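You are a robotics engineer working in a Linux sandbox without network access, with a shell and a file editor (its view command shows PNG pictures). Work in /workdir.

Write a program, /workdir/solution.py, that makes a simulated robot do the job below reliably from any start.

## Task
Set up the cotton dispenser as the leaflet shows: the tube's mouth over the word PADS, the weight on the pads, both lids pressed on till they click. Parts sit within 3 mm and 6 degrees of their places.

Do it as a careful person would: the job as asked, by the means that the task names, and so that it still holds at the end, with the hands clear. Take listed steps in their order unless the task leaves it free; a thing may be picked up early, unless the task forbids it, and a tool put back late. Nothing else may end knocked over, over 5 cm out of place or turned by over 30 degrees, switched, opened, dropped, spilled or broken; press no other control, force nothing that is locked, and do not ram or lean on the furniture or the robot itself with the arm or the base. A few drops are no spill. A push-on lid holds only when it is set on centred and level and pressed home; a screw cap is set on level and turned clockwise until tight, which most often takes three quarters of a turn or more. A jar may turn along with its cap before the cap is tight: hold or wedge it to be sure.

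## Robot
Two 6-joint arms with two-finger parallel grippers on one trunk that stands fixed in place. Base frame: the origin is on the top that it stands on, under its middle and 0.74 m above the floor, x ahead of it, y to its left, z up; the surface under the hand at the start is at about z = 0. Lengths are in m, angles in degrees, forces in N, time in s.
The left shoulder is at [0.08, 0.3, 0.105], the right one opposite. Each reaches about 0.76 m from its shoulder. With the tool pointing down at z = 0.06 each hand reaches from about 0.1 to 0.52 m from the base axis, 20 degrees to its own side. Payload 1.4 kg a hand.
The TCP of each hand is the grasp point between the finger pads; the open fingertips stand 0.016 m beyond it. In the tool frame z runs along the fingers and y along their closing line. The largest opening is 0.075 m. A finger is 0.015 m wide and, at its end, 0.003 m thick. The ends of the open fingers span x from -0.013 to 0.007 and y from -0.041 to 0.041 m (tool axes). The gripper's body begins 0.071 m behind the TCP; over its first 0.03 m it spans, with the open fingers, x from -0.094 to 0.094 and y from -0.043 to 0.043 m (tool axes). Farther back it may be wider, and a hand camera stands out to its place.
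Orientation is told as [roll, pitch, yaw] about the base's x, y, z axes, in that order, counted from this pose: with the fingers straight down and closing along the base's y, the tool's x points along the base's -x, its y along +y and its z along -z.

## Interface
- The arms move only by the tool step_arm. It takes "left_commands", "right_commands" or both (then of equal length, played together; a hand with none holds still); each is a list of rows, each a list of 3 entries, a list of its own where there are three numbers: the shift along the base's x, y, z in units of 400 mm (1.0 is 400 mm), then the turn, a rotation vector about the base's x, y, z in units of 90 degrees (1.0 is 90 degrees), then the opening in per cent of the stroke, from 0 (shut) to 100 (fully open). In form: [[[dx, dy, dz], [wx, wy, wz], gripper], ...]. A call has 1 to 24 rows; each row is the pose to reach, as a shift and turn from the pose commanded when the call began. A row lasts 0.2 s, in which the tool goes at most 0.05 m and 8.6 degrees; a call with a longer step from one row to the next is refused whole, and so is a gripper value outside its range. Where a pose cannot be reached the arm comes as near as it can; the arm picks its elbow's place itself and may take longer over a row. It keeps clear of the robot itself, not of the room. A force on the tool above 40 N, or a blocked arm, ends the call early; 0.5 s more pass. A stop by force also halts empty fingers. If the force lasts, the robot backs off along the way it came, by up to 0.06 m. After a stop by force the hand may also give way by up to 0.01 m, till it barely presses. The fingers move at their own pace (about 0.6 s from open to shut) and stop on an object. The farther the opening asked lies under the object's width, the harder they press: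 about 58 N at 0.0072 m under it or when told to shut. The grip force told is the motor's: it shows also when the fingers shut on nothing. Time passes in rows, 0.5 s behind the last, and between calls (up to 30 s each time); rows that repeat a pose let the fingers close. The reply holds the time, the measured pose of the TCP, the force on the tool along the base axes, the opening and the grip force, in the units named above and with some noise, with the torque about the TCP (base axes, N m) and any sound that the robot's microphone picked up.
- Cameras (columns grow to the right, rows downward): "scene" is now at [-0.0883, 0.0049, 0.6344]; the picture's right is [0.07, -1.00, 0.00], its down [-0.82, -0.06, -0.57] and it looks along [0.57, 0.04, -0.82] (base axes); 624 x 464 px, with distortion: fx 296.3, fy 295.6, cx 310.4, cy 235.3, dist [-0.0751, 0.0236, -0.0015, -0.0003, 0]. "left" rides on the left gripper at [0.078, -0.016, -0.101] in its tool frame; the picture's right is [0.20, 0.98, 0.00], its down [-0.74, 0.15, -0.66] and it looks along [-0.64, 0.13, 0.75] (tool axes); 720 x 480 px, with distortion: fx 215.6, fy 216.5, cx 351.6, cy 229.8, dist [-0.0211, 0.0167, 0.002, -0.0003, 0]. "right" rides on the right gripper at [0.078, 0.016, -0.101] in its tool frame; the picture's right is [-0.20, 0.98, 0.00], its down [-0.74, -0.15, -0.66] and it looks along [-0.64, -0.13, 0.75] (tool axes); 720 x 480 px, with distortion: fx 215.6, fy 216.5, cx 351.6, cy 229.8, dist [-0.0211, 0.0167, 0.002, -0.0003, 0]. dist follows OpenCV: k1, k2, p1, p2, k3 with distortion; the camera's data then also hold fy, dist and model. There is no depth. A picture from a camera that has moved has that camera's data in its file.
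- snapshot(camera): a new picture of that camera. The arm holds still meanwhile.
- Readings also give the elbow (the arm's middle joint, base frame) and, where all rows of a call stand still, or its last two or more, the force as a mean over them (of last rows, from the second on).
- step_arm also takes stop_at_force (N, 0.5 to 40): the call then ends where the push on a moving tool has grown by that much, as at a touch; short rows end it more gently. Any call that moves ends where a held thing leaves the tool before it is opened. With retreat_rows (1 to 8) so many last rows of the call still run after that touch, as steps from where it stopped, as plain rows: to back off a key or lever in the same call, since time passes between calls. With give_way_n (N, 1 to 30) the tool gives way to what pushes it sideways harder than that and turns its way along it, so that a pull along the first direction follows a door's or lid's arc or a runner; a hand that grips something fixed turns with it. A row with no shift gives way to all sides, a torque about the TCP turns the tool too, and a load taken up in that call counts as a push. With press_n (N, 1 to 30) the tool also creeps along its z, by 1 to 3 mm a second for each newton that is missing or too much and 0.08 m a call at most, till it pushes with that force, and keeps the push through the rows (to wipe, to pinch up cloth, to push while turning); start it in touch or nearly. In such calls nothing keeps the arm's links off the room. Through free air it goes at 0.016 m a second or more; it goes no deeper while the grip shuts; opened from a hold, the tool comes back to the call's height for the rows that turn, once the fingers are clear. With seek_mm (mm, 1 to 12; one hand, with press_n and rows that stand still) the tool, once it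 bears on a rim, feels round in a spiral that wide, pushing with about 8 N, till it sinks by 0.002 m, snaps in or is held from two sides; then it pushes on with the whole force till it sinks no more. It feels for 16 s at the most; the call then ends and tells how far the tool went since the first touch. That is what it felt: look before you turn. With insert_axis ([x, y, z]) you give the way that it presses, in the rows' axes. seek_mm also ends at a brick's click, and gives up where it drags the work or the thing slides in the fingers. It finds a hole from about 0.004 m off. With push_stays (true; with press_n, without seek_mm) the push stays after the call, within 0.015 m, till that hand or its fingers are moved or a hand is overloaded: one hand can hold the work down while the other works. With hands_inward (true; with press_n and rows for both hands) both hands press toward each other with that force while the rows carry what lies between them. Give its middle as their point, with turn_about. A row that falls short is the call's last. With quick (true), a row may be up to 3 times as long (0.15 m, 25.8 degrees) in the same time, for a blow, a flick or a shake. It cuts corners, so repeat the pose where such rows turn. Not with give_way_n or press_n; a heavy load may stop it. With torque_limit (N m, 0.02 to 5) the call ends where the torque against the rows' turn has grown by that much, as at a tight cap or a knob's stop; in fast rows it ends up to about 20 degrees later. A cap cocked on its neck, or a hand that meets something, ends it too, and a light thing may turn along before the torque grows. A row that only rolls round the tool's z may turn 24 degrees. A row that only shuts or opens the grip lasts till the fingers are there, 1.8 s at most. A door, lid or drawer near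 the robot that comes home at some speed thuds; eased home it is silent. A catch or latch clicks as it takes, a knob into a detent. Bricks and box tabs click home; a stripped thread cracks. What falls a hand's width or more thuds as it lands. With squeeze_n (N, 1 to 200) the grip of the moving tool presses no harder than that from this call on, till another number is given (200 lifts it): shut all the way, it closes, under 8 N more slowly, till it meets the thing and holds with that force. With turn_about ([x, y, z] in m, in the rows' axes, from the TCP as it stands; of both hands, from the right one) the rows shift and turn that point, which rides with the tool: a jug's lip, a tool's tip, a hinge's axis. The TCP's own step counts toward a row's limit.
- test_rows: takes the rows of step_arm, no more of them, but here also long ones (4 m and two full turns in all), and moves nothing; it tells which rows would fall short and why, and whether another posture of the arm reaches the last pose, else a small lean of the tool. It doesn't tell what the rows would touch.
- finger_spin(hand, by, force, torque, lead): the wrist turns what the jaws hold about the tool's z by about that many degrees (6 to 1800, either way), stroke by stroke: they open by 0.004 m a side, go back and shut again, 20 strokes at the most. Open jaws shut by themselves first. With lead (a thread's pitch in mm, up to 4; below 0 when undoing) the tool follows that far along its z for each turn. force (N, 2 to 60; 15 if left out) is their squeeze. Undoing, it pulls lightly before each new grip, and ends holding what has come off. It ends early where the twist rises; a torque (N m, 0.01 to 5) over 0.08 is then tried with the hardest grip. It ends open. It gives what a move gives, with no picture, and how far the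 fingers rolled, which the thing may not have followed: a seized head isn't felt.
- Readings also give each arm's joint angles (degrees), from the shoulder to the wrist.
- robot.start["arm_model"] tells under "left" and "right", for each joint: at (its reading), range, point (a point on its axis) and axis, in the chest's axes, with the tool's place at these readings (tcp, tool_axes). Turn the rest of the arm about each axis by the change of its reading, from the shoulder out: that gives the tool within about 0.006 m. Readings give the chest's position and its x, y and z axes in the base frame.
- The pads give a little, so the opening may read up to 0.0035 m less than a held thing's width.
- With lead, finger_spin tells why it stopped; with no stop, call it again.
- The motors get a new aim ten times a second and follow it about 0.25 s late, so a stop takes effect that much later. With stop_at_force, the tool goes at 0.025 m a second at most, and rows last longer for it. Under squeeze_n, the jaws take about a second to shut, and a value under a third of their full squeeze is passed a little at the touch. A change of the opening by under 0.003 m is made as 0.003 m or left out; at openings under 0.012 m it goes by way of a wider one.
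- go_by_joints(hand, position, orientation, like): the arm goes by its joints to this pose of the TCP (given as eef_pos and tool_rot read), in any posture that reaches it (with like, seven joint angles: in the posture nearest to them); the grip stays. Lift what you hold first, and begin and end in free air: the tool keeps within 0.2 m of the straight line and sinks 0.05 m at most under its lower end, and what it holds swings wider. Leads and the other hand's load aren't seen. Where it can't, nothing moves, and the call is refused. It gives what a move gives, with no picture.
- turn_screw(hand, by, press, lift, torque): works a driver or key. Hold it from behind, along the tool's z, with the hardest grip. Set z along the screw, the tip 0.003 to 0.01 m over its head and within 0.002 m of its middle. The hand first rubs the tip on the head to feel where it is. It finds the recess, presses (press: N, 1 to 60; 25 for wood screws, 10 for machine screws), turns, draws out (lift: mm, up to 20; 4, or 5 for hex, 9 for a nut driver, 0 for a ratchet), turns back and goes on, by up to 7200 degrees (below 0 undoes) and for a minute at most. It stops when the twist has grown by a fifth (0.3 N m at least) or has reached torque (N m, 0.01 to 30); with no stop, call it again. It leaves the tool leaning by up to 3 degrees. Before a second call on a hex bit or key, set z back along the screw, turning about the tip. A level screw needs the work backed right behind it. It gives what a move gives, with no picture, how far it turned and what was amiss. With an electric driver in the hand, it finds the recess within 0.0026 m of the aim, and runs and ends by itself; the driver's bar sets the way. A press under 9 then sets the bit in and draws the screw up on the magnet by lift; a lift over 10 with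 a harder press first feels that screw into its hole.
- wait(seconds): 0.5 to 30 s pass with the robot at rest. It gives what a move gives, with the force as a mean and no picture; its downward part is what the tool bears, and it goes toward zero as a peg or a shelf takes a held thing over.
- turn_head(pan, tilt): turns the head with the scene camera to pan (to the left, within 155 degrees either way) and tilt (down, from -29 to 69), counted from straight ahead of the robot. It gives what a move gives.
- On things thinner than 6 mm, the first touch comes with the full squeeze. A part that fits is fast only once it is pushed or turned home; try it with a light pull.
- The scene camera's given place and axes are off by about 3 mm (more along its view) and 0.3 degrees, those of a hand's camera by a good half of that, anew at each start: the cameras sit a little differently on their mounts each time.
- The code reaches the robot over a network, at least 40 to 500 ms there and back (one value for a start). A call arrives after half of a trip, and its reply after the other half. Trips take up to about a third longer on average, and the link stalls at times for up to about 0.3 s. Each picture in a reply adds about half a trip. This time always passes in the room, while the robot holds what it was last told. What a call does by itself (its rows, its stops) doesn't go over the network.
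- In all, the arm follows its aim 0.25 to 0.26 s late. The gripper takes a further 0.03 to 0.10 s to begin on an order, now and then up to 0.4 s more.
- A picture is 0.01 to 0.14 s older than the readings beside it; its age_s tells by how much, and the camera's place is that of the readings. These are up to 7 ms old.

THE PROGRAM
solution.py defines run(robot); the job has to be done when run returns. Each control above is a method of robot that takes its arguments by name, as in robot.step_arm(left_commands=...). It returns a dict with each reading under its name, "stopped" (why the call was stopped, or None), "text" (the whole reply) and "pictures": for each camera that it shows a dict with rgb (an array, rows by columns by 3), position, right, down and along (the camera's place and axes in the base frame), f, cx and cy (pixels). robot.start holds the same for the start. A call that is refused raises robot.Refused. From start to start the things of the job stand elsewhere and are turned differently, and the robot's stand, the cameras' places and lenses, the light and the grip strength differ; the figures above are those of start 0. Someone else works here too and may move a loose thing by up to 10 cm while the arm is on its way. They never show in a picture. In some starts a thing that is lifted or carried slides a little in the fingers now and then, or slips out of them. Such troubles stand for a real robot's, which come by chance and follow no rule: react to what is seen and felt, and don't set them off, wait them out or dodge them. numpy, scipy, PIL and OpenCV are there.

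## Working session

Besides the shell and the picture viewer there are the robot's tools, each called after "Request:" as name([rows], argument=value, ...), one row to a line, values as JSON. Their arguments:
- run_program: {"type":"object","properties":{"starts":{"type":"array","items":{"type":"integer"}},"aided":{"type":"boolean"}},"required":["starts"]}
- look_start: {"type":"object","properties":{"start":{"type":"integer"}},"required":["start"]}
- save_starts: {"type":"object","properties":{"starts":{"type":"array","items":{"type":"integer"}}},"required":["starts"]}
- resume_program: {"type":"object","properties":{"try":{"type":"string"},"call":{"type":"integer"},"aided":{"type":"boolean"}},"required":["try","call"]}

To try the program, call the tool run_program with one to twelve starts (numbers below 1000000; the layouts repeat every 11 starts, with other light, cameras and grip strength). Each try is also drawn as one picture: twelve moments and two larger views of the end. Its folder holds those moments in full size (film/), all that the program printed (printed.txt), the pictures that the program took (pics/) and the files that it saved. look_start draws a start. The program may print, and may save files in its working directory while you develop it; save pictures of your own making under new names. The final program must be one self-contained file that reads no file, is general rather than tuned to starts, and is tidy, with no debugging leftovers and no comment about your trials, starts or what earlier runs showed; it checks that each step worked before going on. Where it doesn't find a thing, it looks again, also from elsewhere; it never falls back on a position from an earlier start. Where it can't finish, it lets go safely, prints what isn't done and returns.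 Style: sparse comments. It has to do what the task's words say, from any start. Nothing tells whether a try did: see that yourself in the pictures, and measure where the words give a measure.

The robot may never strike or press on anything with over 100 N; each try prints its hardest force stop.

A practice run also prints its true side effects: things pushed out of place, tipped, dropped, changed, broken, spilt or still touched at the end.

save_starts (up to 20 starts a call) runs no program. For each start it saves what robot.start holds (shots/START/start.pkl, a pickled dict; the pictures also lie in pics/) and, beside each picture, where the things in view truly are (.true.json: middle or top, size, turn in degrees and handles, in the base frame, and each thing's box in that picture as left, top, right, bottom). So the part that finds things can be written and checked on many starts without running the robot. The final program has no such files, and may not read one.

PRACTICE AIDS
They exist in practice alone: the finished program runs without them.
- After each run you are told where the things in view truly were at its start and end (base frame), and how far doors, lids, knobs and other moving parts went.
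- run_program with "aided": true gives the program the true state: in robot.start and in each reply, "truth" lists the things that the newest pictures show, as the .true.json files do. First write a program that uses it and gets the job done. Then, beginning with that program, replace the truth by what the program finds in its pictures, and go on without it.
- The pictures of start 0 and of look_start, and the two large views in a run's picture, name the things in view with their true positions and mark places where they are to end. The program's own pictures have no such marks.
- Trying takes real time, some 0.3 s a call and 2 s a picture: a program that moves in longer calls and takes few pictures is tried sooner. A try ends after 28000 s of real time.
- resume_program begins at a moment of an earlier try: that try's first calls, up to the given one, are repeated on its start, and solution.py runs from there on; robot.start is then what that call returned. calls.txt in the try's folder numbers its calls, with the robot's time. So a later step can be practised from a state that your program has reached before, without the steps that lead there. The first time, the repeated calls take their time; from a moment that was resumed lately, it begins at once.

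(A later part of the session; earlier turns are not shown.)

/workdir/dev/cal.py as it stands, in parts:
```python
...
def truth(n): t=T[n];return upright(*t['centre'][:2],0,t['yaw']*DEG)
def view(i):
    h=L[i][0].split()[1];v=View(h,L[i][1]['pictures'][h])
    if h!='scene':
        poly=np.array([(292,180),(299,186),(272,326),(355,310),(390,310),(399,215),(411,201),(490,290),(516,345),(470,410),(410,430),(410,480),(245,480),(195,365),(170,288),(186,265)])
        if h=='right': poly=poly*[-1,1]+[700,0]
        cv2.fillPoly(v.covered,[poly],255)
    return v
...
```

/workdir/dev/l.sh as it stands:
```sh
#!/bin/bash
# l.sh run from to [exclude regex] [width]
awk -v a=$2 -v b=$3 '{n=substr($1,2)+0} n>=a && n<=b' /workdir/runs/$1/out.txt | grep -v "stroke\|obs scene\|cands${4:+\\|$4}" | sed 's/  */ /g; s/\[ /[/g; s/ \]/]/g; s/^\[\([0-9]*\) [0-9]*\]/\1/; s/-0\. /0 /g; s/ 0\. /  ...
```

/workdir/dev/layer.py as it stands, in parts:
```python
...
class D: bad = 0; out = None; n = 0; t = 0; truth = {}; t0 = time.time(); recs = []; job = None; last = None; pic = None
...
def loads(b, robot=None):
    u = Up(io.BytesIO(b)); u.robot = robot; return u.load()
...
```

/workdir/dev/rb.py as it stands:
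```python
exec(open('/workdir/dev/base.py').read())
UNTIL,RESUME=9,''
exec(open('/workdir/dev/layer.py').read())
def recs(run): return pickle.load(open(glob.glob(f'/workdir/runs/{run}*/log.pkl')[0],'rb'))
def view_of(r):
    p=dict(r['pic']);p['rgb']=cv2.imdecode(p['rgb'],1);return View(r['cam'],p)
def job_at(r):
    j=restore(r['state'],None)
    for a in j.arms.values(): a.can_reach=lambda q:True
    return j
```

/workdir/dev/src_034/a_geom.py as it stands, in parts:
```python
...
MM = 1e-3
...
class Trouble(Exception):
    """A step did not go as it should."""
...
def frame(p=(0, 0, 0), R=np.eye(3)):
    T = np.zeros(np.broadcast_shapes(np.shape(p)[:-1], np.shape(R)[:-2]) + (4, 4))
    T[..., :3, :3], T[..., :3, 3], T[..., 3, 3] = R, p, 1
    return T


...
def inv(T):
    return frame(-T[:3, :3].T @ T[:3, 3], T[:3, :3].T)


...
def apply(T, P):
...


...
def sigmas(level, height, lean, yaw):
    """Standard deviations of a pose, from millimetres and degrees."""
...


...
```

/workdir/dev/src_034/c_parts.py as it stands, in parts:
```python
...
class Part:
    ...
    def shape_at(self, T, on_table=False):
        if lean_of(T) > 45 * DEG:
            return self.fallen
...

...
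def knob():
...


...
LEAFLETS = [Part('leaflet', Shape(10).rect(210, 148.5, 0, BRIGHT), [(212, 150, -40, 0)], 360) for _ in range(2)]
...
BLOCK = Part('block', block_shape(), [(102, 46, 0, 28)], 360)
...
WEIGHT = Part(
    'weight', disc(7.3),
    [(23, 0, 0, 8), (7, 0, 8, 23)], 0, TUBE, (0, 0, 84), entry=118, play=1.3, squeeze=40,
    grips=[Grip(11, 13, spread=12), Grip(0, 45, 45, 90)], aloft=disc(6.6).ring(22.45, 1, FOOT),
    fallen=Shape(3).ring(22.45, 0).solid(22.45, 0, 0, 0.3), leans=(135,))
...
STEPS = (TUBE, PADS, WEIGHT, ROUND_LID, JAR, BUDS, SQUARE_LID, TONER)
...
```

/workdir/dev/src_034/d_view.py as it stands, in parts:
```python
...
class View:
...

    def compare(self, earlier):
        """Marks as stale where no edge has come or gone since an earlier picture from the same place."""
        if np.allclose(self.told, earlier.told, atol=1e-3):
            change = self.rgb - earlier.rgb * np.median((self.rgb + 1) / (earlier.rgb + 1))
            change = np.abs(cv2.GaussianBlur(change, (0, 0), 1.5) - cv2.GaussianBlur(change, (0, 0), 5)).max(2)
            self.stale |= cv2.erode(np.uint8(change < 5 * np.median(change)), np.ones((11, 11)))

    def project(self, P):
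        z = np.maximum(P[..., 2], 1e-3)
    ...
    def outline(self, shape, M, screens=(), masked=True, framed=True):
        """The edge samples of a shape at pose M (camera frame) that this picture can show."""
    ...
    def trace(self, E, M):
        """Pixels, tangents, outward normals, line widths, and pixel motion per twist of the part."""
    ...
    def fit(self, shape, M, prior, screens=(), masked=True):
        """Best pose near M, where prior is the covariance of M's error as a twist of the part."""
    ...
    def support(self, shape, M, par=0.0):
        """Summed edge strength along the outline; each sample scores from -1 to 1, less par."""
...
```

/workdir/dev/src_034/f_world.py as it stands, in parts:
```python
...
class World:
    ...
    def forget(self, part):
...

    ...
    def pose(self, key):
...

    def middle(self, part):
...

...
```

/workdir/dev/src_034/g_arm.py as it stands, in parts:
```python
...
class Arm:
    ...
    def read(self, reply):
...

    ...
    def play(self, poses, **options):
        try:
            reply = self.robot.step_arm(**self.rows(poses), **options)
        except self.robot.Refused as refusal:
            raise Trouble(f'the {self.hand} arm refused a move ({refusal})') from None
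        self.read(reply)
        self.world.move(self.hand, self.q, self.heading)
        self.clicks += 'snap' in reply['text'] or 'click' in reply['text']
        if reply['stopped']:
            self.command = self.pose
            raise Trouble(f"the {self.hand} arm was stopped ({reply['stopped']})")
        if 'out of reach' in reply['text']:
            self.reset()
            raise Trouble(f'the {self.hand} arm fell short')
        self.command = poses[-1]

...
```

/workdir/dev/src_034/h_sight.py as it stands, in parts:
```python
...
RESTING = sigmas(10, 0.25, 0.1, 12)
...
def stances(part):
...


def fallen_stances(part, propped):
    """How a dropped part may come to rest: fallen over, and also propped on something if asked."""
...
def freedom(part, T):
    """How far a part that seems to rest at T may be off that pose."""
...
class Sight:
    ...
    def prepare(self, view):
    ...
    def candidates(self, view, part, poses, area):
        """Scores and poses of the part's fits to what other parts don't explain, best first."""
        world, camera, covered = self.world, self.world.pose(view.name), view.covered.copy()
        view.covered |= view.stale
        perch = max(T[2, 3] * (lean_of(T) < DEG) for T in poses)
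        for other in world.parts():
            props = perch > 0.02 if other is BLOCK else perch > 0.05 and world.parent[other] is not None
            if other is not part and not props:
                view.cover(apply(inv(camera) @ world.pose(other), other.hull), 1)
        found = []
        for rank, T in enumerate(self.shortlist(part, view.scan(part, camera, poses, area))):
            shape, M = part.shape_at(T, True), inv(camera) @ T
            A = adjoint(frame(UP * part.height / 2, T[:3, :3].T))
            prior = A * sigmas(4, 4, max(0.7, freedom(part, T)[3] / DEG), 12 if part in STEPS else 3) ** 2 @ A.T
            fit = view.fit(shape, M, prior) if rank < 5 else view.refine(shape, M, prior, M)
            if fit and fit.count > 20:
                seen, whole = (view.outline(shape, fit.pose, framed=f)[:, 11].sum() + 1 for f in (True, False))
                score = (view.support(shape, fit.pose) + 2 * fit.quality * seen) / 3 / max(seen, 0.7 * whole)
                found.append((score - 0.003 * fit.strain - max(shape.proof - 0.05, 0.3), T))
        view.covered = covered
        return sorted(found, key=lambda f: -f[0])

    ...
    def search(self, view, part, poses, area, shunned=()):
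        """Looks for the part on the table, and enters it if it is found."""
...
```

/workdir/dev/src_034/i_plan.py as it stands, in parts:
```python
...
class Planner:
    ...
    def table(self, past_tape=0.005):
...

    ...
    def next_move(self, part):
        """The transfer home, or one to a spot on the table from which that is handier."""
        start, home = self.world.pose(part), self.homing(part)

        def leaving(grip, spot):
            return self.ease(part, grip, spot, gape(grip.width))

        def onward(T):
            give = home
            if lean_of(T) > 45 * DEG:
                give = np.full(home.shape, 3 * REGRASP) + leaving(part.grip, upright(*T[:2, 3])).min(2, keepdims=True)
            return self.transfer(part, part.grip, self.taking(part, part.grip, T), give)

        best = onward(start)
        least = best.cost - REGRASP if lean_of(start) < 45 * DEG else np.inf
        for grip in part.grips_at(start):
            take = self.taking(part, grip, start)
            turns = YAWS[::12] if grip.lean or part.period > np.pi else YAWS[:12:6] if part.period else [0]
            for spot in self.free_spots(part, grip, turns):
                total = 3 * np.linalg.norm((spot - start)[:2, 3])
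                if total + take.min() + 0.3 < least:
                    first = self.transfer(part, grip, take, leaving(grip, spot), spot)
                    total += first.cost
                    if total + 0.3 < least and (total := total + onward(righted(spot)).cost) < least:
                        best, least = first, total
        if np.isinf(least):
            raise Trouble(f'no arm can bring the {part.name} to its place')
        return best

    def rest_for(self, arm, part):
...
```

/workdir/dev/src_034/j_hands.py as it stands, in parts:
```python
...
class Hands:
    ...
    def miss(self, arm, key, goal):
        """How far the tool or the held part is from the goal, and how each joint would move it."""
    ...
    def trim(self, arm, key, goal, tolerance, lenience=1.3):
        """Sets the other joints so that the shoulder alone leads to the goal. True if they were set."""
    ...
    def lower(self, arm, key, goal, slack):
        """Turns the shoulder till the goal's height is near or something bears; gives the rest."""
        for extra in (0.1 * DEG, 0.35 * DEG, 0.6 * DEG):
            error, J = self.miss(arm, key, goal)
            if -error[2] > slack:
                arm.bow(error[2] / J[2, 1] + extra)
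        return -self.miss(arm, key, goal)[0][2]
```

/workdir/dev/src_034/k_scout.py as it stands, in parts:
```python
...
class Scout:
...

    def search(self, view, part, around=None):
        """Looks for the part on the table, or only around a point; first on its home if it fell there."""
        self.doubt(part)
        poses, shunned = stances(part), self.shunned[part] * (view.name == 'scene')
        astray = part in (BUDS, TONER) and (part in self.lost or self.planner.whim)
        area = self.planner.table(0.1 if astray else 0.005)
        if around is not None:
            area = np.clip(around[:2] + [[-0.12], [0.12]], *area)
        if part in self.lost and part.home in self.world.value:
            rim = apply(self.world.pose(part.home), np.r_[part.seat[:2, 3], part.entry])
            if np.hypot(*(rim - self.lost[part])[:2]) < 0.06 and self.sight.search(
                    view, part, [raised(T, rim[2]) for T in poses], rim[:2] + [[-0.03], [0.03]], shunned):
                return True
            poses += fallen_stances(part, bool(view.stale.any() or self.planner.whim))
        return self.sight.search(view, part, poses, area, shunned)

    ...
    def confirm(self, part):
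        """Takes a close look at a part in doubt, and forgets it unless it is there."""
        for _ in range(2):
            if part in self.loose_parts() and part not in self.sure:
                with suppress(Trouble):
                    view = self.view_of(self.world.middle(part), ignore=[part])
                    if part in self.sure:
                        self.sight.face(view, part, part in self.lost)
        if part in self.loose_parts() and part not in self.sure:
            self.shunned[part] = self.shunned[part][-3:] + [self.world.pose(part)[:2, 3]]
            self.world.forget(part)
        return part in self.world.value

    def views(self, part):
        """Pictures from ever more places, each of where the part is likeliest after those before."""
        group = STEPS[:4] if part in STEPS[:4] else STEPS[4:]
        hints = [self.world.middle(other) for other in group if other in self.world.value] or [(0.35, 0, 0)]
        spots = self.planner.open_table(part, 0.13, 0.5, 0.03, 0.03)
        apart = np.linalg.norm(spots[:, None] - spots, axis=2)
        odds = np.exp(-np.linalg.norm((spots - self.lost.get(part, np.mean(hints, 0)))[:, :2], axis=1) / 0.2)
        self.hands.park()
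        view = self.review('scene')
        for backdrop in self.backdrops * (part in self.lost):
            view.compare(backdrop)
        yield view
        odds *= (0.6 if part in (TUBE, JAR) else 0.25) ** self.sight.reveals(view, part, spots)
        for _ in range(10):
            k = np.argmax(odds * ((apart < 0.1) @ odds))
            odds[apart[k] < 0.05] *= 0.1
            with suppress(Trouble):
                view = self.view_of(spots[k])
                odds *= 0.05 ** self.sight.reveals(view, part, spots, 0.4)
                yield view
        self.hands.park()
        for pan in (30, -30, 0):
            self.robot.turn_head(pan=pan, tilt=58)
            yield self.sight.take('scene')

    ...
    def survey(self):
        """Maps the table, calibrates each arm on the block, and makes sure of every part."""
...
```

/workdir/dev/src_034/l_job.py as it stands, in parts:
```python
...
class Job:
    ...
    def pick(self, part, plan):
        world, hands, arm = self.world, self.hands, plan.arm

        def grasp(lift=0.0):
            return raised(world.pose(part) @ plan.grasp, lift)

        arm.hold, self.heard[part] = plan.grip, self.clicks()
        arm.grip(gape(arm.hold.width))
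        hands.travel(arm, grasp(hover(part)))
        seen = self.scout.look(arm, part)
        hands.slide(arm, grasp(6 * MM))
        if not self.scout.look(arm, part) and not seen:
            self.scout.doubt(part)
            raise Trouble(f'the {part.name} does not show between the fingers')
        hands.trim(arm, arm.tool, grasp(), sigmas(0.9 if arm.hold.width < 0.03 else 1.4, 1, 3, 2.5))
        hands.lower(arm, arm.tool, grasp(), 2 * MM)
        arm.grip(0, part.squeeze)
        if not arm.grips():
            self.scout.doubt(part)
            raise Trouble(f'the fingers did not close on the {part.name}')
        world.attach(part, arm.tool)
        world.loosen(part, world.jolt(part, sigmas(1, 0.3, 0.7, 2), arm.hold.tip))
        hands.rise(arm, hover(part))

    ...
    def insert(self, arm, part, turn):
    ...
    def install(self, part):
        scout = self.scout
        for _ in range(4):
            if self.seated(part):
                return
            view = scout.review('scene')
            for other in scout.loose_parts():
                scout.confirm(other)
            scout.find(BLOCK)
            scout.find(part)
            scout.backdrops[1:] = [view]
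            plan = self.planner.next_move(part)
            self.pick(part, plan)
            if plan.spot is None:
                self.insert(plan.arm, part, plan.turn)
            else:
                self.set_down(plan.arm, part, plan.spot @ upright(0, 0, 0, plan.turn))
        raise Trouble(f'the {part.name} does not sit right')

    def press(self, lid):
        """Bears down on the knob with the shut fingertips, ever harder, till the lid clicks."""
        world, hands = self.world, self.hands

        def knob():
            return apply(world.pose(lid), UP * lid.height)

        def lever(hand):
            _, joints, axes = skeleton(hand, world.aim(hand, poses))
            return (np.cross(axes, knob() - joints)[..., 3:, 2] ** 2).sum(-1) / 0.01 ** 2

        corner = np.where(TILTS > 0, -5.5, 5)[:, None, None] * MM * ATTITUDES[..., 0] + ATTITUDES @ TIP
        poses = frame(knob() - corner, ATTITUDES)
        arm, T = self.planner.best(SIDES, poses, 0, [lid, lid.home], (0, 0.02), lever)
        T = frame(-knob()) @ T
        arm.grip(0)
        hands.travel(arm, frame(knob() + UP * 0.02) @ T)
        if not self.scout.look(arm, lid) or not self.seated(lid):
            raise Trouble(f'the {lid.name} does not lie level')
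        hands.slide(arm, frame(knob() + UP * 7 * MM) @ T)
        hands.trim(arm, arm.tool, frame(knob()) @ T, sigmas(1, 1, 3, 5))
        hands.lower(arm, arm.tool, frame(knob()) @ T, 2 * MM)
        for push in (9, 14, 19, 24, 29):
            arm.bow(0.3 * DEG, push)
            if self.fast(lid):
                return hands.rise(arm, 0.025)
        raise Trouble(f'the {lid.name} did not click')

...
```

```bash
cd /workdir && dev/l.sh 034_start86 178 260 'zzz' 200 | head -120
```

```text
178 follow left to [-36. -24. 53. -44. 5. 19.] miss [-0.03 -0.32 0.06 -0.02 -0.11 0.19] mm [-0.2 -0.6 0.6] F [-2.8 -0.2 0.6]
179 obs left block True q0.77 s0 n80 d [-0.1 -0.3 -0.1 0 0. -0.1] err [-4.3 -1.5 0.2] -0.5
179 obs left weight True q0.82 s2 n51 q0.82 s2 n51 d [-0.5 0.1 0.6 0 0. -0.] err [-4.8 -0.6 -0.5] 0.0
180 trim [1.8 -1.08 -6.19 -0.97 -1.67 -0.15] -> [0.17 -0.5 -6.61 -0.88 -1.31 0.28]
181 bow 2.51 push 0 moved [-0.01 2.25 -0.07 0.06 0.04 0.01] F [1. -2.5 -2.6]
181 lower rest [0.17 0.46 0.75 0.8 1.16 -0.24]
183 grip (0, 40) width 12.7 34.2
184 !! step_arm ['stopped in row 6 (left hand): the held thing left the tool; the commanded pose is now the measured one']
184 !! width 0.0127 0.0 43.3
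184 TROUBLE pick the left arm was stopped (stopped in row 6 (left hand): the held thing left the tool; the commanded pose is now the measured one)
184 TROUBLE step the left arm was stopped (stopped in row 6 (left hand): the held thing left the tool; the commanded pose is now the measured one)
184 == recover None real 636s
186 follow left to [-36. -24. 36. -26. 5. 18.] miss [0.13 0.25 -0.2 0.15 -0.02 -0.2] mm [0.4 0.3 0.2] F [0.6 -0.6 -0.2]
187 grip (0.075,) width 75.0 0.1
190 follow left to [0. -38. -9. -50. 0 0.] miss [0.29 0.03 -0.97 0.04 0.31 0.02] mm [-3.2 2. 6.] F [-0.4 -1. 2.4]
190 == step weight real 643s
192 search scene weight True 9.1s err [75.3 280.7 1.7] -0.0
192 grip (0.075,) width 75.0 0.1
194 follow left to [18. -29. 26. -20. 20. 37.] miss [0.22 0.33 -0.22 0.21 -0.15 -0.07] mm [-0.1 0.4 -0.1] F [0.6 0.6 0.9]
195 obs left block None d [0. 0 0. 0 0. 0.] err [-4.1 -1.4 0.1] -0.5
195 obs left toner None d [0. 0 0. 0 0. 0.] err [-3.9 -3.1 -0.1] -4.0
195 obs left bud sheaf None d [0. 0 0. 0 0. 0.] err [-4.6 -2.8 -0.5] -0.0
195 obs left round lid None d [0. 0 0. 0 0. 0.] err [-4.3 1. -0.2] 0.0
195 obs left square lid None d [0. 0 0. 0 0. 0.] err [-4.7 -2. 0.] -0.1
195 obs left jar None d [0. 0 0. 0 0. 0.] err [-4.8 -1.6 0.1] 0.6
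195 obs left weight True q0.58 s2 n20 q0.57 s1 n20 d [0.6 -1.7 -0.9 0.1 0 1.4] err [76.4 279.9 1.6] -0.0
195 TROUBLE step no arm can bring the weight to its place
195 == recover None real 665s
197 follow left to [18. -25. 12. -10. 20. 37.] miss [-0.03 -0.22 0.61 -0.35 0.05 0.13] mm [-0.2 -0.1 -2.] F [-2.4 0.4 -2.1]
200 follow left to [0 -38. -8. -50. 0 0.] miss [-0.46 -0.49 0.2 -0.41 0.37 0.05] mm [-2.7 -0.8 2.2] F [-0.3 -1.3 -0.9]
200 == step weight real 671s
201 TROUBLE step no arm can bring the weight to its place
201 == recover None real 674s
203 == step weight real 675s
204 TROUBLE step no arm can bring the weight to its place
204 == recover None real 678s
206 == step weight real 679s
207 search scene weight True 1.1s err [-28.6 280.8 1.8] -0.0
207 grip (0.075,) width 75.0 0.0
210 follow left to [30. -34. 27. -9. 20. 48.] miss [-0.04 0.21 0.26 -0.13 -0.74 -0.23] mm [1.2 -1.8 -1.9] F [-2.1 1.8 -1.3]
211 obs left block None d [0. 0 0. 0 0. 0.] err [-4. -1.4 0.2] -0.5
211 obs left toner None d [0. 0 0. 0 0. 0.] err [-3.8 -3.1 -0.1] -4.0
211 obs left bud sheaf None d [0. 0 0. 0 0. 0.] err [-4.6 -2.7 -0.5] 0.0
211 obs left round lid None d [0. 0 0. 0 0. 0.] err [-4. 1.3 -0.2] 0.0
211 obs left square lid None d [0. 0 0. 0 0. 0.] err [-4.6 -1.9 0.] -0.1
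211 obs left jar None d [0. 0 0. 0 0. 0.] err [-4.7 -1.6 0.1] 0.6
211 obs left weight True q0.38 s1 n20 q0.66 s6 n20 d [1.9 -5.3 -0.5 0 0 8.5] err [-25.7 276.2 1.7] -0.0
211 TROUBLE step no arm can bring the weight to its place
211 == recover None real 689s
213 follow left to [30. -40. 19. -7. 20. 48.] miss [-0.11 0.33 0.11 -0.08 0.5 0.4] mm [0.4 1.4 -0.9] F [0.5 -0.9 -1.4]
216 follow left to [0 -38. -9. -50. 1. -0.] miss [-0.39 0.05 -0.65 0.39 0.98 -0.12] mm [-2. 1.4 2.3] F [-0.4 -3.3 1.1]
216 END real 695s
```

```bash
cd /workdir && python - <<'E'
import sys; sys.path.insert(0,'dev'); from ed import sub
sub('d_', '''    def compare(self, earlier):
        """Marks as stale where no edge has come or gone since an earlier picture from the same place."""
''','''    def compare(self, earlier, spared):
        """Marks as stale where no edge has come or gone since an earlier picture, except round a point."""
''','''np.ones((11, 11)))
''','''np.ones((11, 11)))
            cv2.circle(self.stale, self.project(spared).astype(int).tolist(), 30, 0, -1)
''')
sub('k_','view.compare(backdrop)',"view.compare(backdrop, apply(inv(view.told), self.lost[part] * [1, 1, 0]))")
sub('h_','''                score = (view.support(shape, fit.pose) + 2 * fit.quality * seen) / 3 / max(seen, 0.7 * whole)
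''','''                line = max(0, *(min(view.support(shape, frame(s * step) @ fit.pose) for s in (-1, 1)) for step in steps))
                score = (view.support(shape, fit.pose) + 2 * (fit.quality * seen - line)) / 3 / max(seen, 0.7 * whole)
''','''        found = []
        for rank, T in enumerate(self.shortlist''','''        found, steps = [], camera[:2, :3] * max(part.height, 2 * part.radius)
        for rank, T in enumerate(self.shortlist''',
"the part's fits to what other parts don't explain, best first","the part's fits to what neither other parts nor long lines explain, best first")
E
cat dev/base.py; cat dev/fd.py | head -40; sed -i 's/v.compare(view_of(c\[.before.\]))/v.compare(view_of(c["before"]),np.array([9,9,1.]))/' dev/f7.py
cat > dev/r86.py <<'E'
exec(open('/workdir/dev/rb.py').read())
R=[r for r in recs('034_start86') if r['kind']=='pic']
D.out=sys.stdout
for r in R:
    if r['n'] in (192,207):
        j=job_at(r);D.truth=loads(r['truth']);D.pic=D.n=r['n'];j.world.forget(WEIGHT) if WEIGHT in j.world.value else 0
        v=j.sight.prepare(view_of(r))
        j.sight.candidates(v,WEIGHT,stances(WEIGHT)+fallen_stances(WEIGHT,True),j.planner.table())
        j.sight.candidates(v,WEIGHT,fallen_stances(WEIGHT,True),np.array([[0.06,j.planner.wall-.1],[.62,j.planner.wall]]))
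E
python dev/r86.py
```

```text
import pickle,sys,time,glob,json
for f in sorted(glob.glob('/workdir/src/*.py')): exec(compile(open(f).read(),f,'exec'))
np.set_printoptions(precision=2,suppress=True,linewidth=170)
TN={'dispenser block':BLOCK,'pad tube':TUBE,'cotton pad stack':PADS,'steel weight':WEIGHT,'round bamboo lid':ROUND_LID,'square bud jar':JAR,'cotton bud sheaf':BUDS,'square bamboo lid':SQUARE_LID,'toner bottle':TONER,'dispenser leaflet':LEAFLETS[0]}
def shot_truth(s):
    T={}
    for c in ('scene','left','right'):
        for t in json.load(open(f'/workdir/shots/{s}/pics/000_{c}.true.json'))['things']:
            if t['name'] in TN: T[TN[t['name']]]=upright(*t['centre'][:2],0,t['yaw']*DEG)
    return T
def sheet(tiles,cols,name='a'):
    h=max(t.shape[0] for t in tiles);w=max(t.shape[1] for t in tiles)
    W=np.zeros((h*((len(tiles)+cols-1)//cols),w*cols,3),np.uint8)
    for k,t in enumerate(tiles):W[k//cols*h:k//cols*h+t.shape[0],k%cols*w:k%cols*w+t.shape[1]]=t
    cv2.imwrite(f'/workdir/v/{name}.png',W)
def draw(v,items,s=3,crop=True,size=None,r=9):
    im=np.clip(v.rgb[...,::-1]*110/v.level,0,255).astype(np.uint8)
    im[v.covered>0,2]=im[v.covered>0,2]//2+50
    A=np.vstack([v.project(apply(M,v.outline(sh,M,masked=False)[:,:3])) for sh,M in items]+[np.zeros((0,2))])
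    if crop and len(A): lo=np.maximum(A.min(0)-12,0).astype(int);hi=np.minimum(A.max(0)+12,v.size).astype(int)
    else: lo=v.size*0;hi=v.size
    if size: s=size/(hi-lo).max()
    im=cv2.resize(im[lo[1]:hi[1],lo[0]:hi[0]],None,fx=s,fy=s,interpolation=cv2.INTER_CUBIC)
    for u in A[:len(A)*(r>0)]: cv2.circle(im,tuple(np.round(((u-lo+.5)*s-.5)*8).astype(int)),r,(0,255,255),-1,cv2.LINE_AA,3)
    return im
def scatter(x,y,bad,s=None,size=520):
    im=np.full((size,size,3),255,np.uint8);lo=np.array([x.min(),y.min()]);hi=np.array([x.max(),y.max()])
    for i in range(len(x)):
        u=(np.array([x[i],y[i]])-lo)/(hi-lo)*(size-60)+40
        cv2.circle(im,(int(u[0]),size-int(u[1])),int(3 if s is None else s[i]),(0,0,255) if bad[i] else (0,160,0),-1)
    for t in np.linspace(0,1,6):
        v=lo+(hi-lo)*t;k=int(t*(size-60)+40)
        cv2.putText(im,'%.3g'%v[0],(k-15,size-10),0,.35,0);cv2.putText(im,'%.3g'%v[1],(0,size-k),0,.35,0)
    return im
# dataset of landed parts
exec(open('/workdir/dev/rb.py').read())
import re,os
def cases(prefix='021'):
    f=f'/workdir/dev/fd_{prefix}.pkl'
    if not os.path.exists(f):
        out=[]
        for run in sorted(glob.glob(f'/workdir/runs/{prefix}*')):
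            R={r['n']:r for r in pickle.load(open(run+'/log.pkl','rb')) if r['kind']=='pic'}
            for l in open(run+'/out.txt'):
                n=int(l[1:].split()[0]) if l[0]=='[' else 0
                if '== pick' in l: pick=n+1
                if 'LANDED' in l:
                    t=eval(l[l.index('{'):]);out.append(dict(run=run[-2:],t=t,pics=[R[n]],before=R[max(k for k in R if k<pick and R[k]['cam']=='scene')]))
                elif 'VIEW' in l: out[-1]['pics'].append(R[n])
        pickle.dump(out,open(f,'wb'))
    C=pickle.load(open(f,'rb'))
    for c in C: c['part']=TN[c['t']['name']]
    return C
def crop(v,j,c,size=250,half=0.085):
    P=apply(inv(j.world.pose(v.name)),np.array(c));u=v.project(P);h=half*v.focal[0]/P[2]
    s=size/2/h;A=np.array([[s,0,size/2-s*u[0]],[0,s,size/2-s*u[1]]])
    im=np.clip(v.rgb[...,::-1]*120/v.level,0,255).astype(np.uint8)
    return cv2.warpAffine(im,A,(size,size),flags=cv2.INTER_CUBIC),A
[192 0]     cands [(-0.08, 564, -308), (-0.08, 175, -308), (-0.08, 574, -306), (-0.09, 435, -294)]
[192 0]     cands [(0.15, 82, 488), (-0.05, 426, 489), (-0.16, 599, 483), (-0.16, 574, 484)]
[207 0]     cands [(-0.07, 564, -308), (-0.1, 175, -308), (-0.13, 469, -310), (-0.14, 574, 487)]
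[207 0]     cands [(-0.13, 569, 488), (-0.13, 493, 488), (-0.18, 579, 488), (-0.19, 123, 488)]
```

```bash
cd /workdir && diff -r dev/src_034 src; cat > dev/r86.py <<'E'
exec(open('/workdir/dev/rb.py').read())
R=[r for r in recs('034_start86') if r['kind']=='pic']
D.out=sys.stdout
for r in R:
    if r['n'] in (192,):
        j=job_at(r);D.truth=loads(r['truth']);D.pic=D.n=r['n'];j.world.forget(WEIGHT) if WEIGHT in j.world.value else 0
        print(D.truth[WEIGHT], j.scout.lost.get(WEIGHT), j.planner.wall, j.planner.tape)
        v=j.sight.prepare(view_of(r))
        j.sight.candidates(v,WEIGHT,stances(WEIGHT),j.planner.table())
        j.sight.candidates(v,WEIGHT,stances(WEIGHT)+fallen_stances(WEIGHT,True),j.planner.table())
        im=np.clip(v.rgb[...,::-1]*120/v.level,0,255).astype(np.uint8);im[v.covered>0,2]=im[v.covered>0,2]//2+90
        back=inv(j.world.pose('scene'))
        cv2.circle(im,v.project(apply(back,np.array(D.truth[WEIGHT]['centre']))).astype(int).tolist(),22,(0,255,0))
        cv2.circle(im,v.project(apply(back,np.array([.082,.488,.01]))).astype(int).tolist(),22,(0,0,255))
        cv2.imwrite('v/a.png',cv2.resize(im,None,fx=1.6,fy=1.6,interpolation=cv2.INTER_CUBIC))
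E
python dev/r86.py
```

```text
diff -r dev/src_034/d_view.py src/d_view.py
26,27c26,27
<     def compare(self, earlier):
<         """Marks as stale where no edge has come or gone since an earlier picture from the same place."""
---
>     def compare(self, earlier, spared):
>         """Marks as stale where no edge has come or gone since an earlier picture, except round a point."""
31a32
>             cv2.circle(self.stale, self.project(spared).astype(int).tolist(), 30, 0, -1)
diff -r dev/src_034/h_sight.py src/h_sight.py
147c147
<         """Scores and poses of the part's fits to what other parts don't explain, best first."""
---
>         """Scores and poses of the part's fits to what neither other parts nor long lines explain, best first."""
155c155
<         found = []
---
>         found, steps = [], camera[:2, :3] * max(part.height, 2 * part.radius)
163c163,164
<                 score = (view.support(shape, fit.pose) + 2 * fit.quality * seen) / 3 / max(seen, 0.7 * whole)
---
>                 line = max(0, *(min(view.support(shape, frame(s * step) @ fit.pose) for s in (-1, 1)) for step in steps))
>                 score = (view.support(shape, fit.pose) + 2 * (fit.quality * seen - line)) / 3 / max(seen, 0.7 * whole)
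diff -r dev/src_034/k_scout.py src/k_scout.py
123c123
<             view.compare(backdrop)
---
>             view.compare(backdrop, apply(inv(view.told), self.lost[part] * [1, 1, 0]))
{'name': 'steel weight', 'centre': [0.207, 0.197, 0.012], 'size': [0.046, 0.046, 0.023], 'yaw': -132.0, 'tilt': 0, 'foot_top_z': [0.0, 0.023], 'n': 192} [0.2  0.2  0.05] 0.4860000000000001 -0.3179999999999997
[192 0]     cands [(0.16, 202, 196), (0.15, 202, 192), (-0.14, 224, -323), (-0.14, 60, 0)]
[192 0]     cands [(-0.08, 564, -308), (-0.08, 175, -308), (-0.08, 574, -306), (-0.09, 435, -294)]
```

View /workdir/v/a.png

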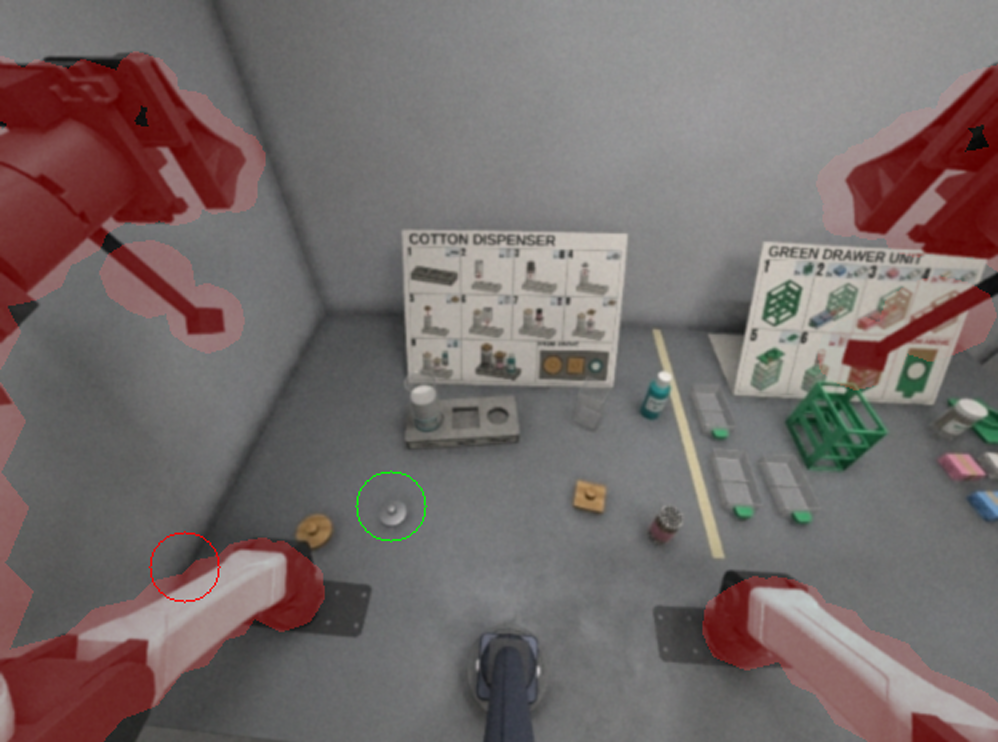

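```bash
cd /workdir && python - <<'E'
import sys; sys.path.insert(0,'dev'); from ed import sub
sub('d_','''                    _, _, normal, width, _ = self.trace(E, back @ T)
''','''                    uv, _, normal, width, _ = self.trace(E, back @ T)
                    if np.linalg.cond(np.cov(uv.T)) > 10:  # a disc seen edge-on would fit any line
                        continue
''')
sub('h_','''            if len(kept) < 12 and sum(np.linalg.norm((T - K)[:3, 3]) + abs(T - K)[2, 2] / 10 < 0.02 for K in kept) < 2:
''','''            alike = sum(np.linalg.norm((T - K)[:3, 3]) + abs(T - K)[2, 2] / 10 < 0.02 for K in kept)
            if alike < 2 and len(kept) < (13 if freedom(part, T) is RESTING else 11):
''')
E
python dev/r86.py
cat > dev/c1.py <<'E'
# smallest/largest outline condition numbers per part & stance type over recorded views
exec(open('/workdir/dev/rb.py').read())
R=[r for r in recs('034_start85') if r['kind']=='pic'][:8]
rng=np.random.default_rng(0)
res={}
for r in R:
    v=view_of(r);back=inv(v.told)
    for part in [LEAFLETS[0],BLOCK,*STEPS]:
        for kind,S in (('up',stances(part)),('fallen',fallen_stances(part,True) if part in STEPS else [])):
            for _ in range(150*bool(len(S))):
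                T=frame((rng.uniform(.1,.6),rng.uniform(-.4,.5),0))@S[rng.integers(len(S))]
                m=(back@T)[:3,3]
                if m[2]<.06 or (np.abs(v.project(m)-v.centre)>.5*v.size).any(): continue
                E=v.outline(part.shape_at(T,True),back@T,framed=False)
                if len(E)<12: continue
                E=E[::len(E)//60+1]
                res.setdefault((part.name,kind,v.name=='scene'),[]).append(np.linalg.cond(np.cov(v.trace(E,back@T)[0].T)))
for k,c in sorted(res.items()): c=np.array(c);print(k,len(c),'median %.1f p95 %.1f >10: %.0f%%'%(np.median(c),np.percentile(c,95),100*(c>10).mean()))
E
python dev/c1.py
```

```text
{'name': 'steel weight', 'centre': [0.207, 0.197, 0.012], 'size': [0.046, 0.046, 0.023], 'yaw': -132.0, 'tilt': 0, 'foot_top_z': [0.0, 0.023], 'n': 192} [0.2  0.2  0.05] 0.4860000000000001 -0.3179999999999997
[192 0]     cands [(0.16, 202, 196), (0.15, 202, 192), (-0.14, 224, -323), (-0.14, 60, 0)]
[192 0]     cands [(0.16, 202, 196), (0.15, 202, 192), (-0.07, 195, 186), (-0.08, 191, 182)]
('block', 'up', False) 548 median 5.8 p95 35.0 >10: 25%
('block', 'up', True) 300 median 3.7 p95 5.4 >10: 0%
('bud sheaf', 'fallen', False) 504 median 1.8 p95 8.8 >10: 3%
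('bud sheaf', 'fallen', True) 300 median 1.4 p95 2.7 >10: 0%
('bud sheaf', 'up', False) 526 median 2.5 p95 8.6 >10: 3%
('bud sheaf', 'up', True) 300 median 2.3 p95 4.0 >10: 0%
('jar', 'fallen', False) 500 median 2.3 p95 10.0 >10: 5%
('jar', 'fallen', True) 300 median 2.1 p95 2.7 >10: 0%
('jar', 'up', False) 515 median 2.1 p95 5.4 >10: 1%
('jar', 'up', True) 300 median 1.5 p95 2.2 >10: 0%
('leaflet', 'up', False) 471 median 2.1 p95 16.6 >10: 10%
('leaflet', 'up', True) 300 median 1.9 p95 2.6 >10: 0%
('pad stack', 'fallen', False) 524 median 2.2 p95 7.2 >10: 3%
('pad stack', 'fallen', True) 300 median 2.1 p95 2.5 >10: 0%
('pad stack', 'up', False) 529 median 1.8 p95 4.7 >10: 0%
('pad stack', 'up', True) 300 median 1.4 p95 1.8 >10: 0%
('round lid', 'fallen', False) 529 median 3.3 p95 10.4 >10: 6%
('round lid', 'fallen', True) 300 median 1.6 p95 3.8 >10: 0%
('round lid', 'up', False) 522 median 2.7 p95 9.5 >10: 4%
('round lid', 'up', True) 300 median 1.5 p95 1.7 >10: 0%
('square lid', 'fallen', False) 534 median 2.7 p95 8.4 >10: 3%
('square lid', 'fallen', True) 300 median 1.9 p95 4.1 >10: 0%
('square lid', 'up', False) 537 median 2.6 p95 8.6 >10: 4%
('square lid', 'up', True) 300 median 1.4 p95 1.6 >10: 0%
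('toner', 'fallen', False) 513 median 5.6 p95 16.5 >10: 13%
('toner', 'fallen', True) 300 median 5.4 p95 7.4 >10: 0%
('toner', 'up', False) 520 median 5.2 p95 8.1 >10: 3%
('toner', 'up', True) 300 median 3.7 p95 5.3 >10: 0%
('tube', 'fallen', False) 485 median 3.6 p95 16.2 >10: 9%
('tube', 'fallen', True) 300 median 3.5 p95 4.8 >10: 0%
('tube', 'up', False) 558 median 3.1 p95 6.3 >10: 3%
('tube', 'up', True) 300 median 2.1 p95 3.0 >10: 0%
('weight', 'fallen', False) 513 median 3.9 p95 1202.9 >10: 25%
('weight', 'fallen', True) 300 median 1.8 p95 168.1 >10: 13%
('weight', 'up', False) 529 median 3.1 p95 10.2 >10: 5%
('weight', 'up', True) 300 median 1.7 p95 2.1 >10: 0%
```

```bash
cd /workdir && python - <<'E'
import sys; sys.path.insert(0,'dev'); from ed import sub
sub('d_','np.cov(uv.T)) > 10:','np.cov(uv.T)) > 18:')
E
python dev/r86.py; python - <<'E'
import glob,re,numpy as np
res={}
for f in sorted(glob.glob('/workdir/runs/03[0234]*/out.txt')):
    cur=None
    for l in open(f):
        m=re.search(r'== pick (.*) real',l)
        if m: cur=m.group(1)
        m=re.search(r' trim \[([^\]]*)\]',l)
        if m and cur:
            e=np.array(m.group(1).split(),float);res.setdefault(cur,[]).append(np.hypot(*e[:2]));cur=None
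for k,v in res.items(): print(k,len(v),'median %.1f'%np.median(v),np.sort(v)[-6:].round(1))
E
```

```text
{'name': 'steel weight', 'centre': [0.207, 0.197, 0.012], 'size': [0.046, 0.046, 0.023], 'yaw': -132.0, 'tilt': 0, 'foot_top_z': [0.0, 0.023], 'n': 192} [0.2  0.2  0.05] 0.4860000000000001 -0.3179999999999997
[192 0]     cands [(0.16, 202, 196), (0.15, 202, 192), (-0.14, 224, -323), (-0.14, 60, 0)]
[192 0]     cands [(0.16, 202, 196), (0.15, 202, 192), (-0.08, 191, 182), (-0.08, 564, -308)]
tube 51 median 1.5 [3.5 3.7 3.8 3.9 4.4 4.4]
pad stack 47 median 1.2 [2.3 2.4 2.4 2.4 2.8 2.9]
weight 52 median 2.4 [3.8 3.8 5.2 5.3 5.5 5.8]
round lid 59 median 2.5 [4.7 5.1 5.2 5.5 5.9 6.1]
jar 47 median 1.9 [3.  3.1 3.4 3.5 3.7 3.8]
bud sheaf 49 median 1.3 [2.8 2.9 3.  3.1 4.  4.1]
square lid 46 median 1.4 [2.5 2.6 2.7 2.9 2.9 3.4]
toner 45 median 2.0 [3.5 3.5 4.1 4.9 5.  5.3]
```

```bash
cd /workdir && grep -n "fell short" runs/034_start84/out.txt runs/033_start73/out.txt | head; n=$(grep -m1 "== pick weight" runs/034_start84/out.txt | sed 's/\[\([0-9]*\).*/\1/'); dev/l.sh 034_start84 $n $((n+62)) 'obs left block' 190
```

```text
runs/034_start84/out.txt:286:[115 236] TROUBLE pick the left arm fell short
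runs/034_start84/out.txt:287:[115 236] TROUBLE step the left arm fell short
runs/034_start84/out.txt:310:[130 263] TROUBLE pick the left arm fell short
runs/034_start84/out.txt:311:[130 263] TROUBLE step the left arm fell short
106 == pick weight real 423s
107 grip (0.037000000000000005,) width 36.9 0.1
109 follow left to [50. -36. 51. -23. 4. 27.] miss [0.24 -0.15 -0.26 0.02 -1.13 -0.58] mm [2.5 -0.9 1.5] F [-2.5 1.4 -0.1]
110 obs left weight True q0.81 s1 n61 q0.81 s1 n61 d [0.2 0.1 0.3 0.1 0.1 -0.] err [1.6 2.3 -0.5] 0.0
111 follow left to [49. -35. 58. -31. 5. 28.] miss [0.15 -0.16 -0.23 0.01 -0.26 -0.12] mm [1.1 0.7 1.2] F [-0.3 -0.6 0.1]
112 obs left weight True q0.77 s1 n51 q0.79 s1 n51 d [0.1 -0.2 0.1 0.1 0 0.1] err [1.7 2.2 -0.5] 0.0
114 !! step_arm ["left hand out of reach, approached as far as the arm can: row 3 (row 3: the arm would meet the robot's body; short by 0.005 m and 1.0 degrees)"]
115 TROUBLE pick the left arm fell short
115 TROUBLE step the left arm fell short
115 == recover None real 436s
117 follow left to [49. -35. 47. -20. 5. 28.] miss [0.21 0.41 0.02 -0.28 0.07 0.2] mm [0.3 1.1 -0.8] F [1.1 -1.2 -0.7]
120 follow left to [2. -38. -9. -49. -3. 0.] miss [1.73 -0.13 -0.98 0.7 -2.82 0.15] mm [-4.6 -1.6 3.8] F [-0.3 1.9 2.9]
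120 == step weight real 444s
121 == pick weight real 448s
121 grip (0.037000000000000005,) width 36.9 0.2
123 follow left to [49. -36. 52. -23. 5. 28.] miss [0.35 0.01 0.1 -0.08 -0.35 -0.45] mm [-0.1 -0.2 -0.4] F [-0.8 1. -1.4]
124 obs left weight True q0.78 s0 n61 q0.78 s0 n61 d [0.1 0.1 0.2 0.1 0 -0.] err [1.6 2.2 -0.5] 0.0
125 follow left to [49. -35. 58. -31. 6. 29.] miss [0.25 -0.01 0.02 -0.07 -0.28 -0.23] mm [0.3 0 -0.] F [-0.7 -1. 0.1]
126 obs left weight True q0.78 s1 n50 q0.78 s0 n50 d [0. -0.2 0 0.1 0 0.] err [1.7 2.2 -0.5] 0.0
129 !! step_arm ["left hand out of reach, approached as far as the arm can: row 3 (row 3: the arm would meet the robot's body; short by 0.008 m and 2.0 degrees)"]
130 TROUBLE pick the left arm fell short
130 TROUBLE step the left arm fell short
130 == recover None real 463s
132 follow left to [48. -36. 48. -20. 5. 28.] miss [-0.23 0.57 0.29 0.04 -0.01 0.2] mm [-0.6 -1.6 -2.2] F [-0.3 -0.1 -0.9]
135 follow left to [0 -38. -8. -50. -1. 0.] miss [-0.03 -0.2 0.08 0.02 -1.26 0.22] mm [-1.2 -3.9 0.1] F [0.8 0.8 1.3]
135 == step weight real 469s
136 == pick weight real 471s
136 grip (0.037000000000000005,) width 36.9 0.0
138 follow left to [49. -36. 51. -23. 6. 28.] miss [0.12 0.09 0.02 0.09 0.22 -0.18] mm [-1.1 0.2 -0.3] F [-0.9 1. 0.1]
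139 obs left weight True q0.82 s0 n61 q0.82 s0 n61 d [0. 0.1 0.2 0 0. -0.] err [1.6 2.2 -0.5] 0.0
140 follow left to [48. -35. 58. -31. 6. 29.] miss [-0.12 0.38 -0.1 -0.35 -0.21 0.39] mm [1.9 0.5 -0.2] F [1.4 -0.7 -1.1]
141 obs left weight True q0.76 s0 n49 q0.77 s0 n49 d [0 -0.1 0.1 0.1 0 0.] err [1.6 2.2 -0.5] 0.0
142 trim [0.28 3.18 -5.56 2.53 -2.01 -0.08] -> [0.12 0.11 -0.47 0.1 -0.42 -0.48]
142 lower rest [0.13 0.18 0.47 0.11 0.23 0.48]
144 grip (0, 40) width 12.9 34.5
145 follow left to [48. -35. 52. -23. 6. 29.] miss [-0.07 0.59 0.55 -0.3 0.03 0.23] mm [-0.8 -1.2 -3.3] F [1.1 -0.5 -2.1]
145 == insert weight real 485s
148 follow left to [8. -10. 12. -9. 2. 2.] miss [-0.38 -0.27 0.46 0.01 0.76 0.36] mm [-1.9 0.3 -1.] F [-0.7 -0.2 -2.1]
149 obs left tube True q0.66 s0 n124 d [-0.1 0.1 0.1 0 0 -0.] err [2. 3. 0.4] 0.3
149 obs left weight True q0.65 s1 n61 q0.64 s0 n61 d [0.6 -0.3 -0.2 0 0.2 0.] err [2.5 2.6 0.6] 0.0
150 follow left to [9. -11. 14. -11. 2. 1.] miss [-0.12 0.24 0.08 0.06 0.78 -0.1] mm [-0.6 1.8 -1.1] F [1. 0.4 -0.7]
153 trim [0.24 -2.89 -4.56 -0.66 -1.8 -0.11] -> [-0.16 0.08 -0.43 -0.14 -0.58 -0.09]
154 obs left tube True q0.63 s0 n125 d [0. 0 0. 0 0 -0.] err [2. 3. 0.5] 0.3
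154 obs left weight True q0.62 s0 n62 q0.63 s0 n62 d [0. 0.1 -0.1 0 0.1 -0.] err [2.4 3. 0.1] 0.0
155 follow left to [9. -11. 15. -12. 1. 1.] miss [-0.1 0.07 0.27 0.11 -0.12 -0.41] mm [-1.3 -0.6 -1.4] F [1.5 0.4 -1.1]
158 trim [0.64 0.58 -4.17 0.3 -1.63 0.52] -> [-0.37 0.34 0.6 -0.04 -0.05 0.61]
159 obs left tube True q0.64 s0 n125 d [-0.1 0 0 0 0 0.] err [2. 3. 0.5] 0.3
159 obs left weight True q0.59 s0 n62 q0.58 s0 n62 d [0 0 0 -0.1 0 -0.] err [2.7 3.3 0.5] -0.0
160 follow left to [9. -11. 14. -12. 1. 1.] miss [0.03 0.16 0.08 0.09 0 0.21] mm [-0.5 -0.1 -0.9] F [0.9 1.5 0.5]
160 trim [-0.07 -0.02 -4.58 0.28 -1.66 -0.11] -> [-0.07 -0.02 -4.58 0.28 -1.66 -0.11]
161 obs left tube True q0.63 s1 n124 d [0.1 -0.1 0 0. 0 -0.] err [1.9 2.9 0.5] 0.3
161 obs left weight True q0.64 s0 n62 q0.64 s0 n62 d [0.1 0 0 0 -0.1 0.] err [2.7 2.7 0.6] 0.0
161 trim [-0.11 -0.47 -4.61 0.28 -1.63 -0.21] -> [-0.11 -0.47 -4.61 0.28 -1.63 -0.21]
162 bow 2.78 push 0 moved [0.01 2.65 -0.06 0.06 -0.06 -0.] F [2.4 0.8 0.]
162 lower rest [0.74 0.35 0.19 -0.55 2.95 0.19]
163 follow left to [9. -12. 20. -16. 1. 1.] miss [0.05 0.01 0.12 -0.03 0.02 0.16] mm [-0.3 0.1 -0.5] F [-0.3 1.4 -1.4]
163 lower rest [-0.48 0.09 -0.53 -0.04 0.06 0.19]
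164 follow left to [9. -12. 22. -19. 1. 1.] miss [-0.01 0.26 -0.05 0.16 0 0.2] mm [-0.3 -0.2 -0.6] F [0. 0.8 -2.]
164 lower rest [-0.5 -0.26 -0.68 -0.1 0.36 0.19]
165 obs left tube True q0.65 s0 n129 d [0 -0.1 0.1 0.1 0 -0.1] err [1.9 2.9 0.6] 0.3
165 obs left weight True q0.52 s0 n62 q0.53 s0 n62 d [0. 0 -0.1 0 0.1 0.] err [2.5 2.6 0.1] 0.0
166 grip (0.021,) width 21.1 0.1
167 follow left to [9. -11. 13. -11. 1. 1.] miss [-0.05 -0.24 -0.21 0.16 0.01 0.05] mm [-0.2 -0.2 1.7] F [-0.3 1. -0.6]
168 obs left tube True q0.66 s0 n137 d [0 0 0 0. 0 0.] err [1.9 2.9 0.6] 0.3
168 obs left weight True q0.54 s1 n81 d [-0.6 0.1 -0.8 0.1 -0.1 0.] err [2.5 2.6 0.3] 0.0
168 == true in block [-62.4 -1.7 95.] yaw -0.0 est in home [0.02 -0.53 83.2 0.07 0.05 30.21]
168 == step round lid real 528s
```

```bash
cd /workdir && grep -n -A3 "class Trouble" src/a_geom.py && python - <<'E'
import sys,re; sys.path.insert(0,'dev'); from ed import sub
s=open('src/a_geom.py').read()
m=re.search(r'class Trouble\(Exception\):\n    """.*?"""\n',s,re.S)
sub('a_',m.group(0),m.group(0)+'''

class Shortfall(Trouble):
    """The robot kept an arm from going all the way."""
''')
sub('g_',"raise Trouble(f'the {self.hand} arm fell short')","raise Shortfall(f'the {self.hand} arm fell short')")
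sub('j_','''        return -self.miss(arm, key, goal)[0][2]
''','''        return -self.miss(arm, key, goal)[0][2]

    def close_in(self, arm, goal, tolerance):
        """Takes the tool the last millimetres; beside the robot's own body, nearly there will do."""
        for _ in range(3):
            with suppress(Shortfall):
                self.trim(arm, arm.tool, goal, tolerance)
                self.lower(arm, arm.tool, goal, 2 * MM)
                return
            if np.linalg.norm(self.miss(arm, arm.tool, goal)[0][:3]) < 3 * MM:
                return
        raise Trouble(f'the {arm.hand} arm does not get close enough')
''')
sub('l_','''        hands.trim(arm, arm.tool, grasp(), sigmas(0.9 if arm.hold.width < 0.03 else 1.4, 1, 3, 2.5))
        hands.lower(arm, arm.tool, grasp(), 2 * MM)
''','''        hands.close_in(arm, grasp(), sigmas(0.9 if arm.hold.width < 0.03 else 1.4, 1, 3, 2.5))
''','''        hands.trim(arm, arm.tool, frame(knob()) @ T, sigmas(1, 1, 3, 5))
        hands.lower(arm, arm.tool, frame(knob()) @ T, 2 * MM)
''','''        hands.close_in(arm, frame(knob()) @ T, sigmas(1, 1, 3, 5))
''','''            plan = self.planner.next_move(part)
''','''            plan = self.planner.next_move(part)
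            if plan is None:
                scout.dismiss(part)
                raise Trouble(f'no arm can bring the {part.name} to its place')
''')
sub('i_','''        if np.isinf(least):
            raise Trouble(f'no arm can bring the {part.name} to its place')
        return best
''','''        return best if np.isfinite(least) else None
''','''or one to a spot on the table from which that is handier."""''','''or one to a spot on the table from which that is handier; else None."""''')
sub('k_','''            self.shunned[part] = self.shunned[part][-3:] + [self.world.pose(part)[:2, 3]]
            self.world.forget(part)
''','''            self.dismiss(part)
''','''    def search(self, view, part, around=None):''','''    def dismiss(self, part):
        self.shunned[part] = self.shunned[part][-3:] + [self.world.pose(part)[:2, 3]]
        self.world.forget(part)

    def search(self, view, part, around=None):''')
E
awk 'length>125' src/*.py; cat dev/smoke.py; echo "D.most = 12; D.cap = 3300" > /tmp/x.py; dev/build.sh 9 "" /tmp/x.py; python dev/smoke.py
```

```text
25:class Trouble(Exception):
26-    """A step did not go as it should."""
27-
28-
exec(open('/workdir/dev/rb.py').read())
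P=[r for r in recs('027_start33') if r['kind']=='pic']
j=job_at(P[0]);v=j.sight.prepare(view_of(P[0]));j.sight.take=lambda c:v;j.scout.find=lambda p:None;j.scout.view_of=lambda *a,**k:v
j.scout.survey();print([p.name for p in j.world.parts()])
j.scout.review('scene');o=j.planner.next_move(TUBE);j.planner.viewpoint(SIDES,np.array([.3,0,0]))
j.planner.route(o.arm,j.world.aim(o.arm.hand,raised(j.world.pose(TUBE)@o.grasp,.05)));print('smoke ok')
['leaflet', 'leaflet', 'block', 'toner', 'bud sheaf', 'round lid', 'square lid', 'pad stack', 'tube', 'weight']
smoke ok
```

```bash
cd /workdir && cat > dev/s1.py <<'E'
import sys
exec(open('/workdir/dev/rb.py').read().replace("open('/workdir/dev/base.py').read()","open('/workdir/dev/base.py').read().replace('/workdir/src/','/workdir/'+sys.argv[1]+'/')"))
n=0;bad=[]
for run in sorted(glob.glob('/workdir/runs/03[234]_*')):
    r=next(r for r in recs(run.split('/')[-1]) if r['kind']=='pic')
    j=job_at(r);v=j.sight.prepare(view_of(r));j.sight.take=lambda c:v;j.scout.find=lambda p:None;j.scout.view_of=lambda *a,**k:v
    j.scout.survey();T=loads(r['truth'])
    for p,t in T.items():
        n+=1
        if p not in j.world.value: bad.append(run[-2:]+' no '+p.name)
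        elif np.hypot(*(j.world.middle(p)-t['centre'])[:2])>.02: bad.append(run[-2:]+' WRONG '+p.name)
print(sys.argv[1],n,len(bad),bad)
E
(OMP_NUM_THREADS=1 timeout 560 python dev/s1.py src & OMP_NUM_THREADS=1 timeout 560 python dev/s1.py dev/src_034; wait)
```

```text
(no output)
```

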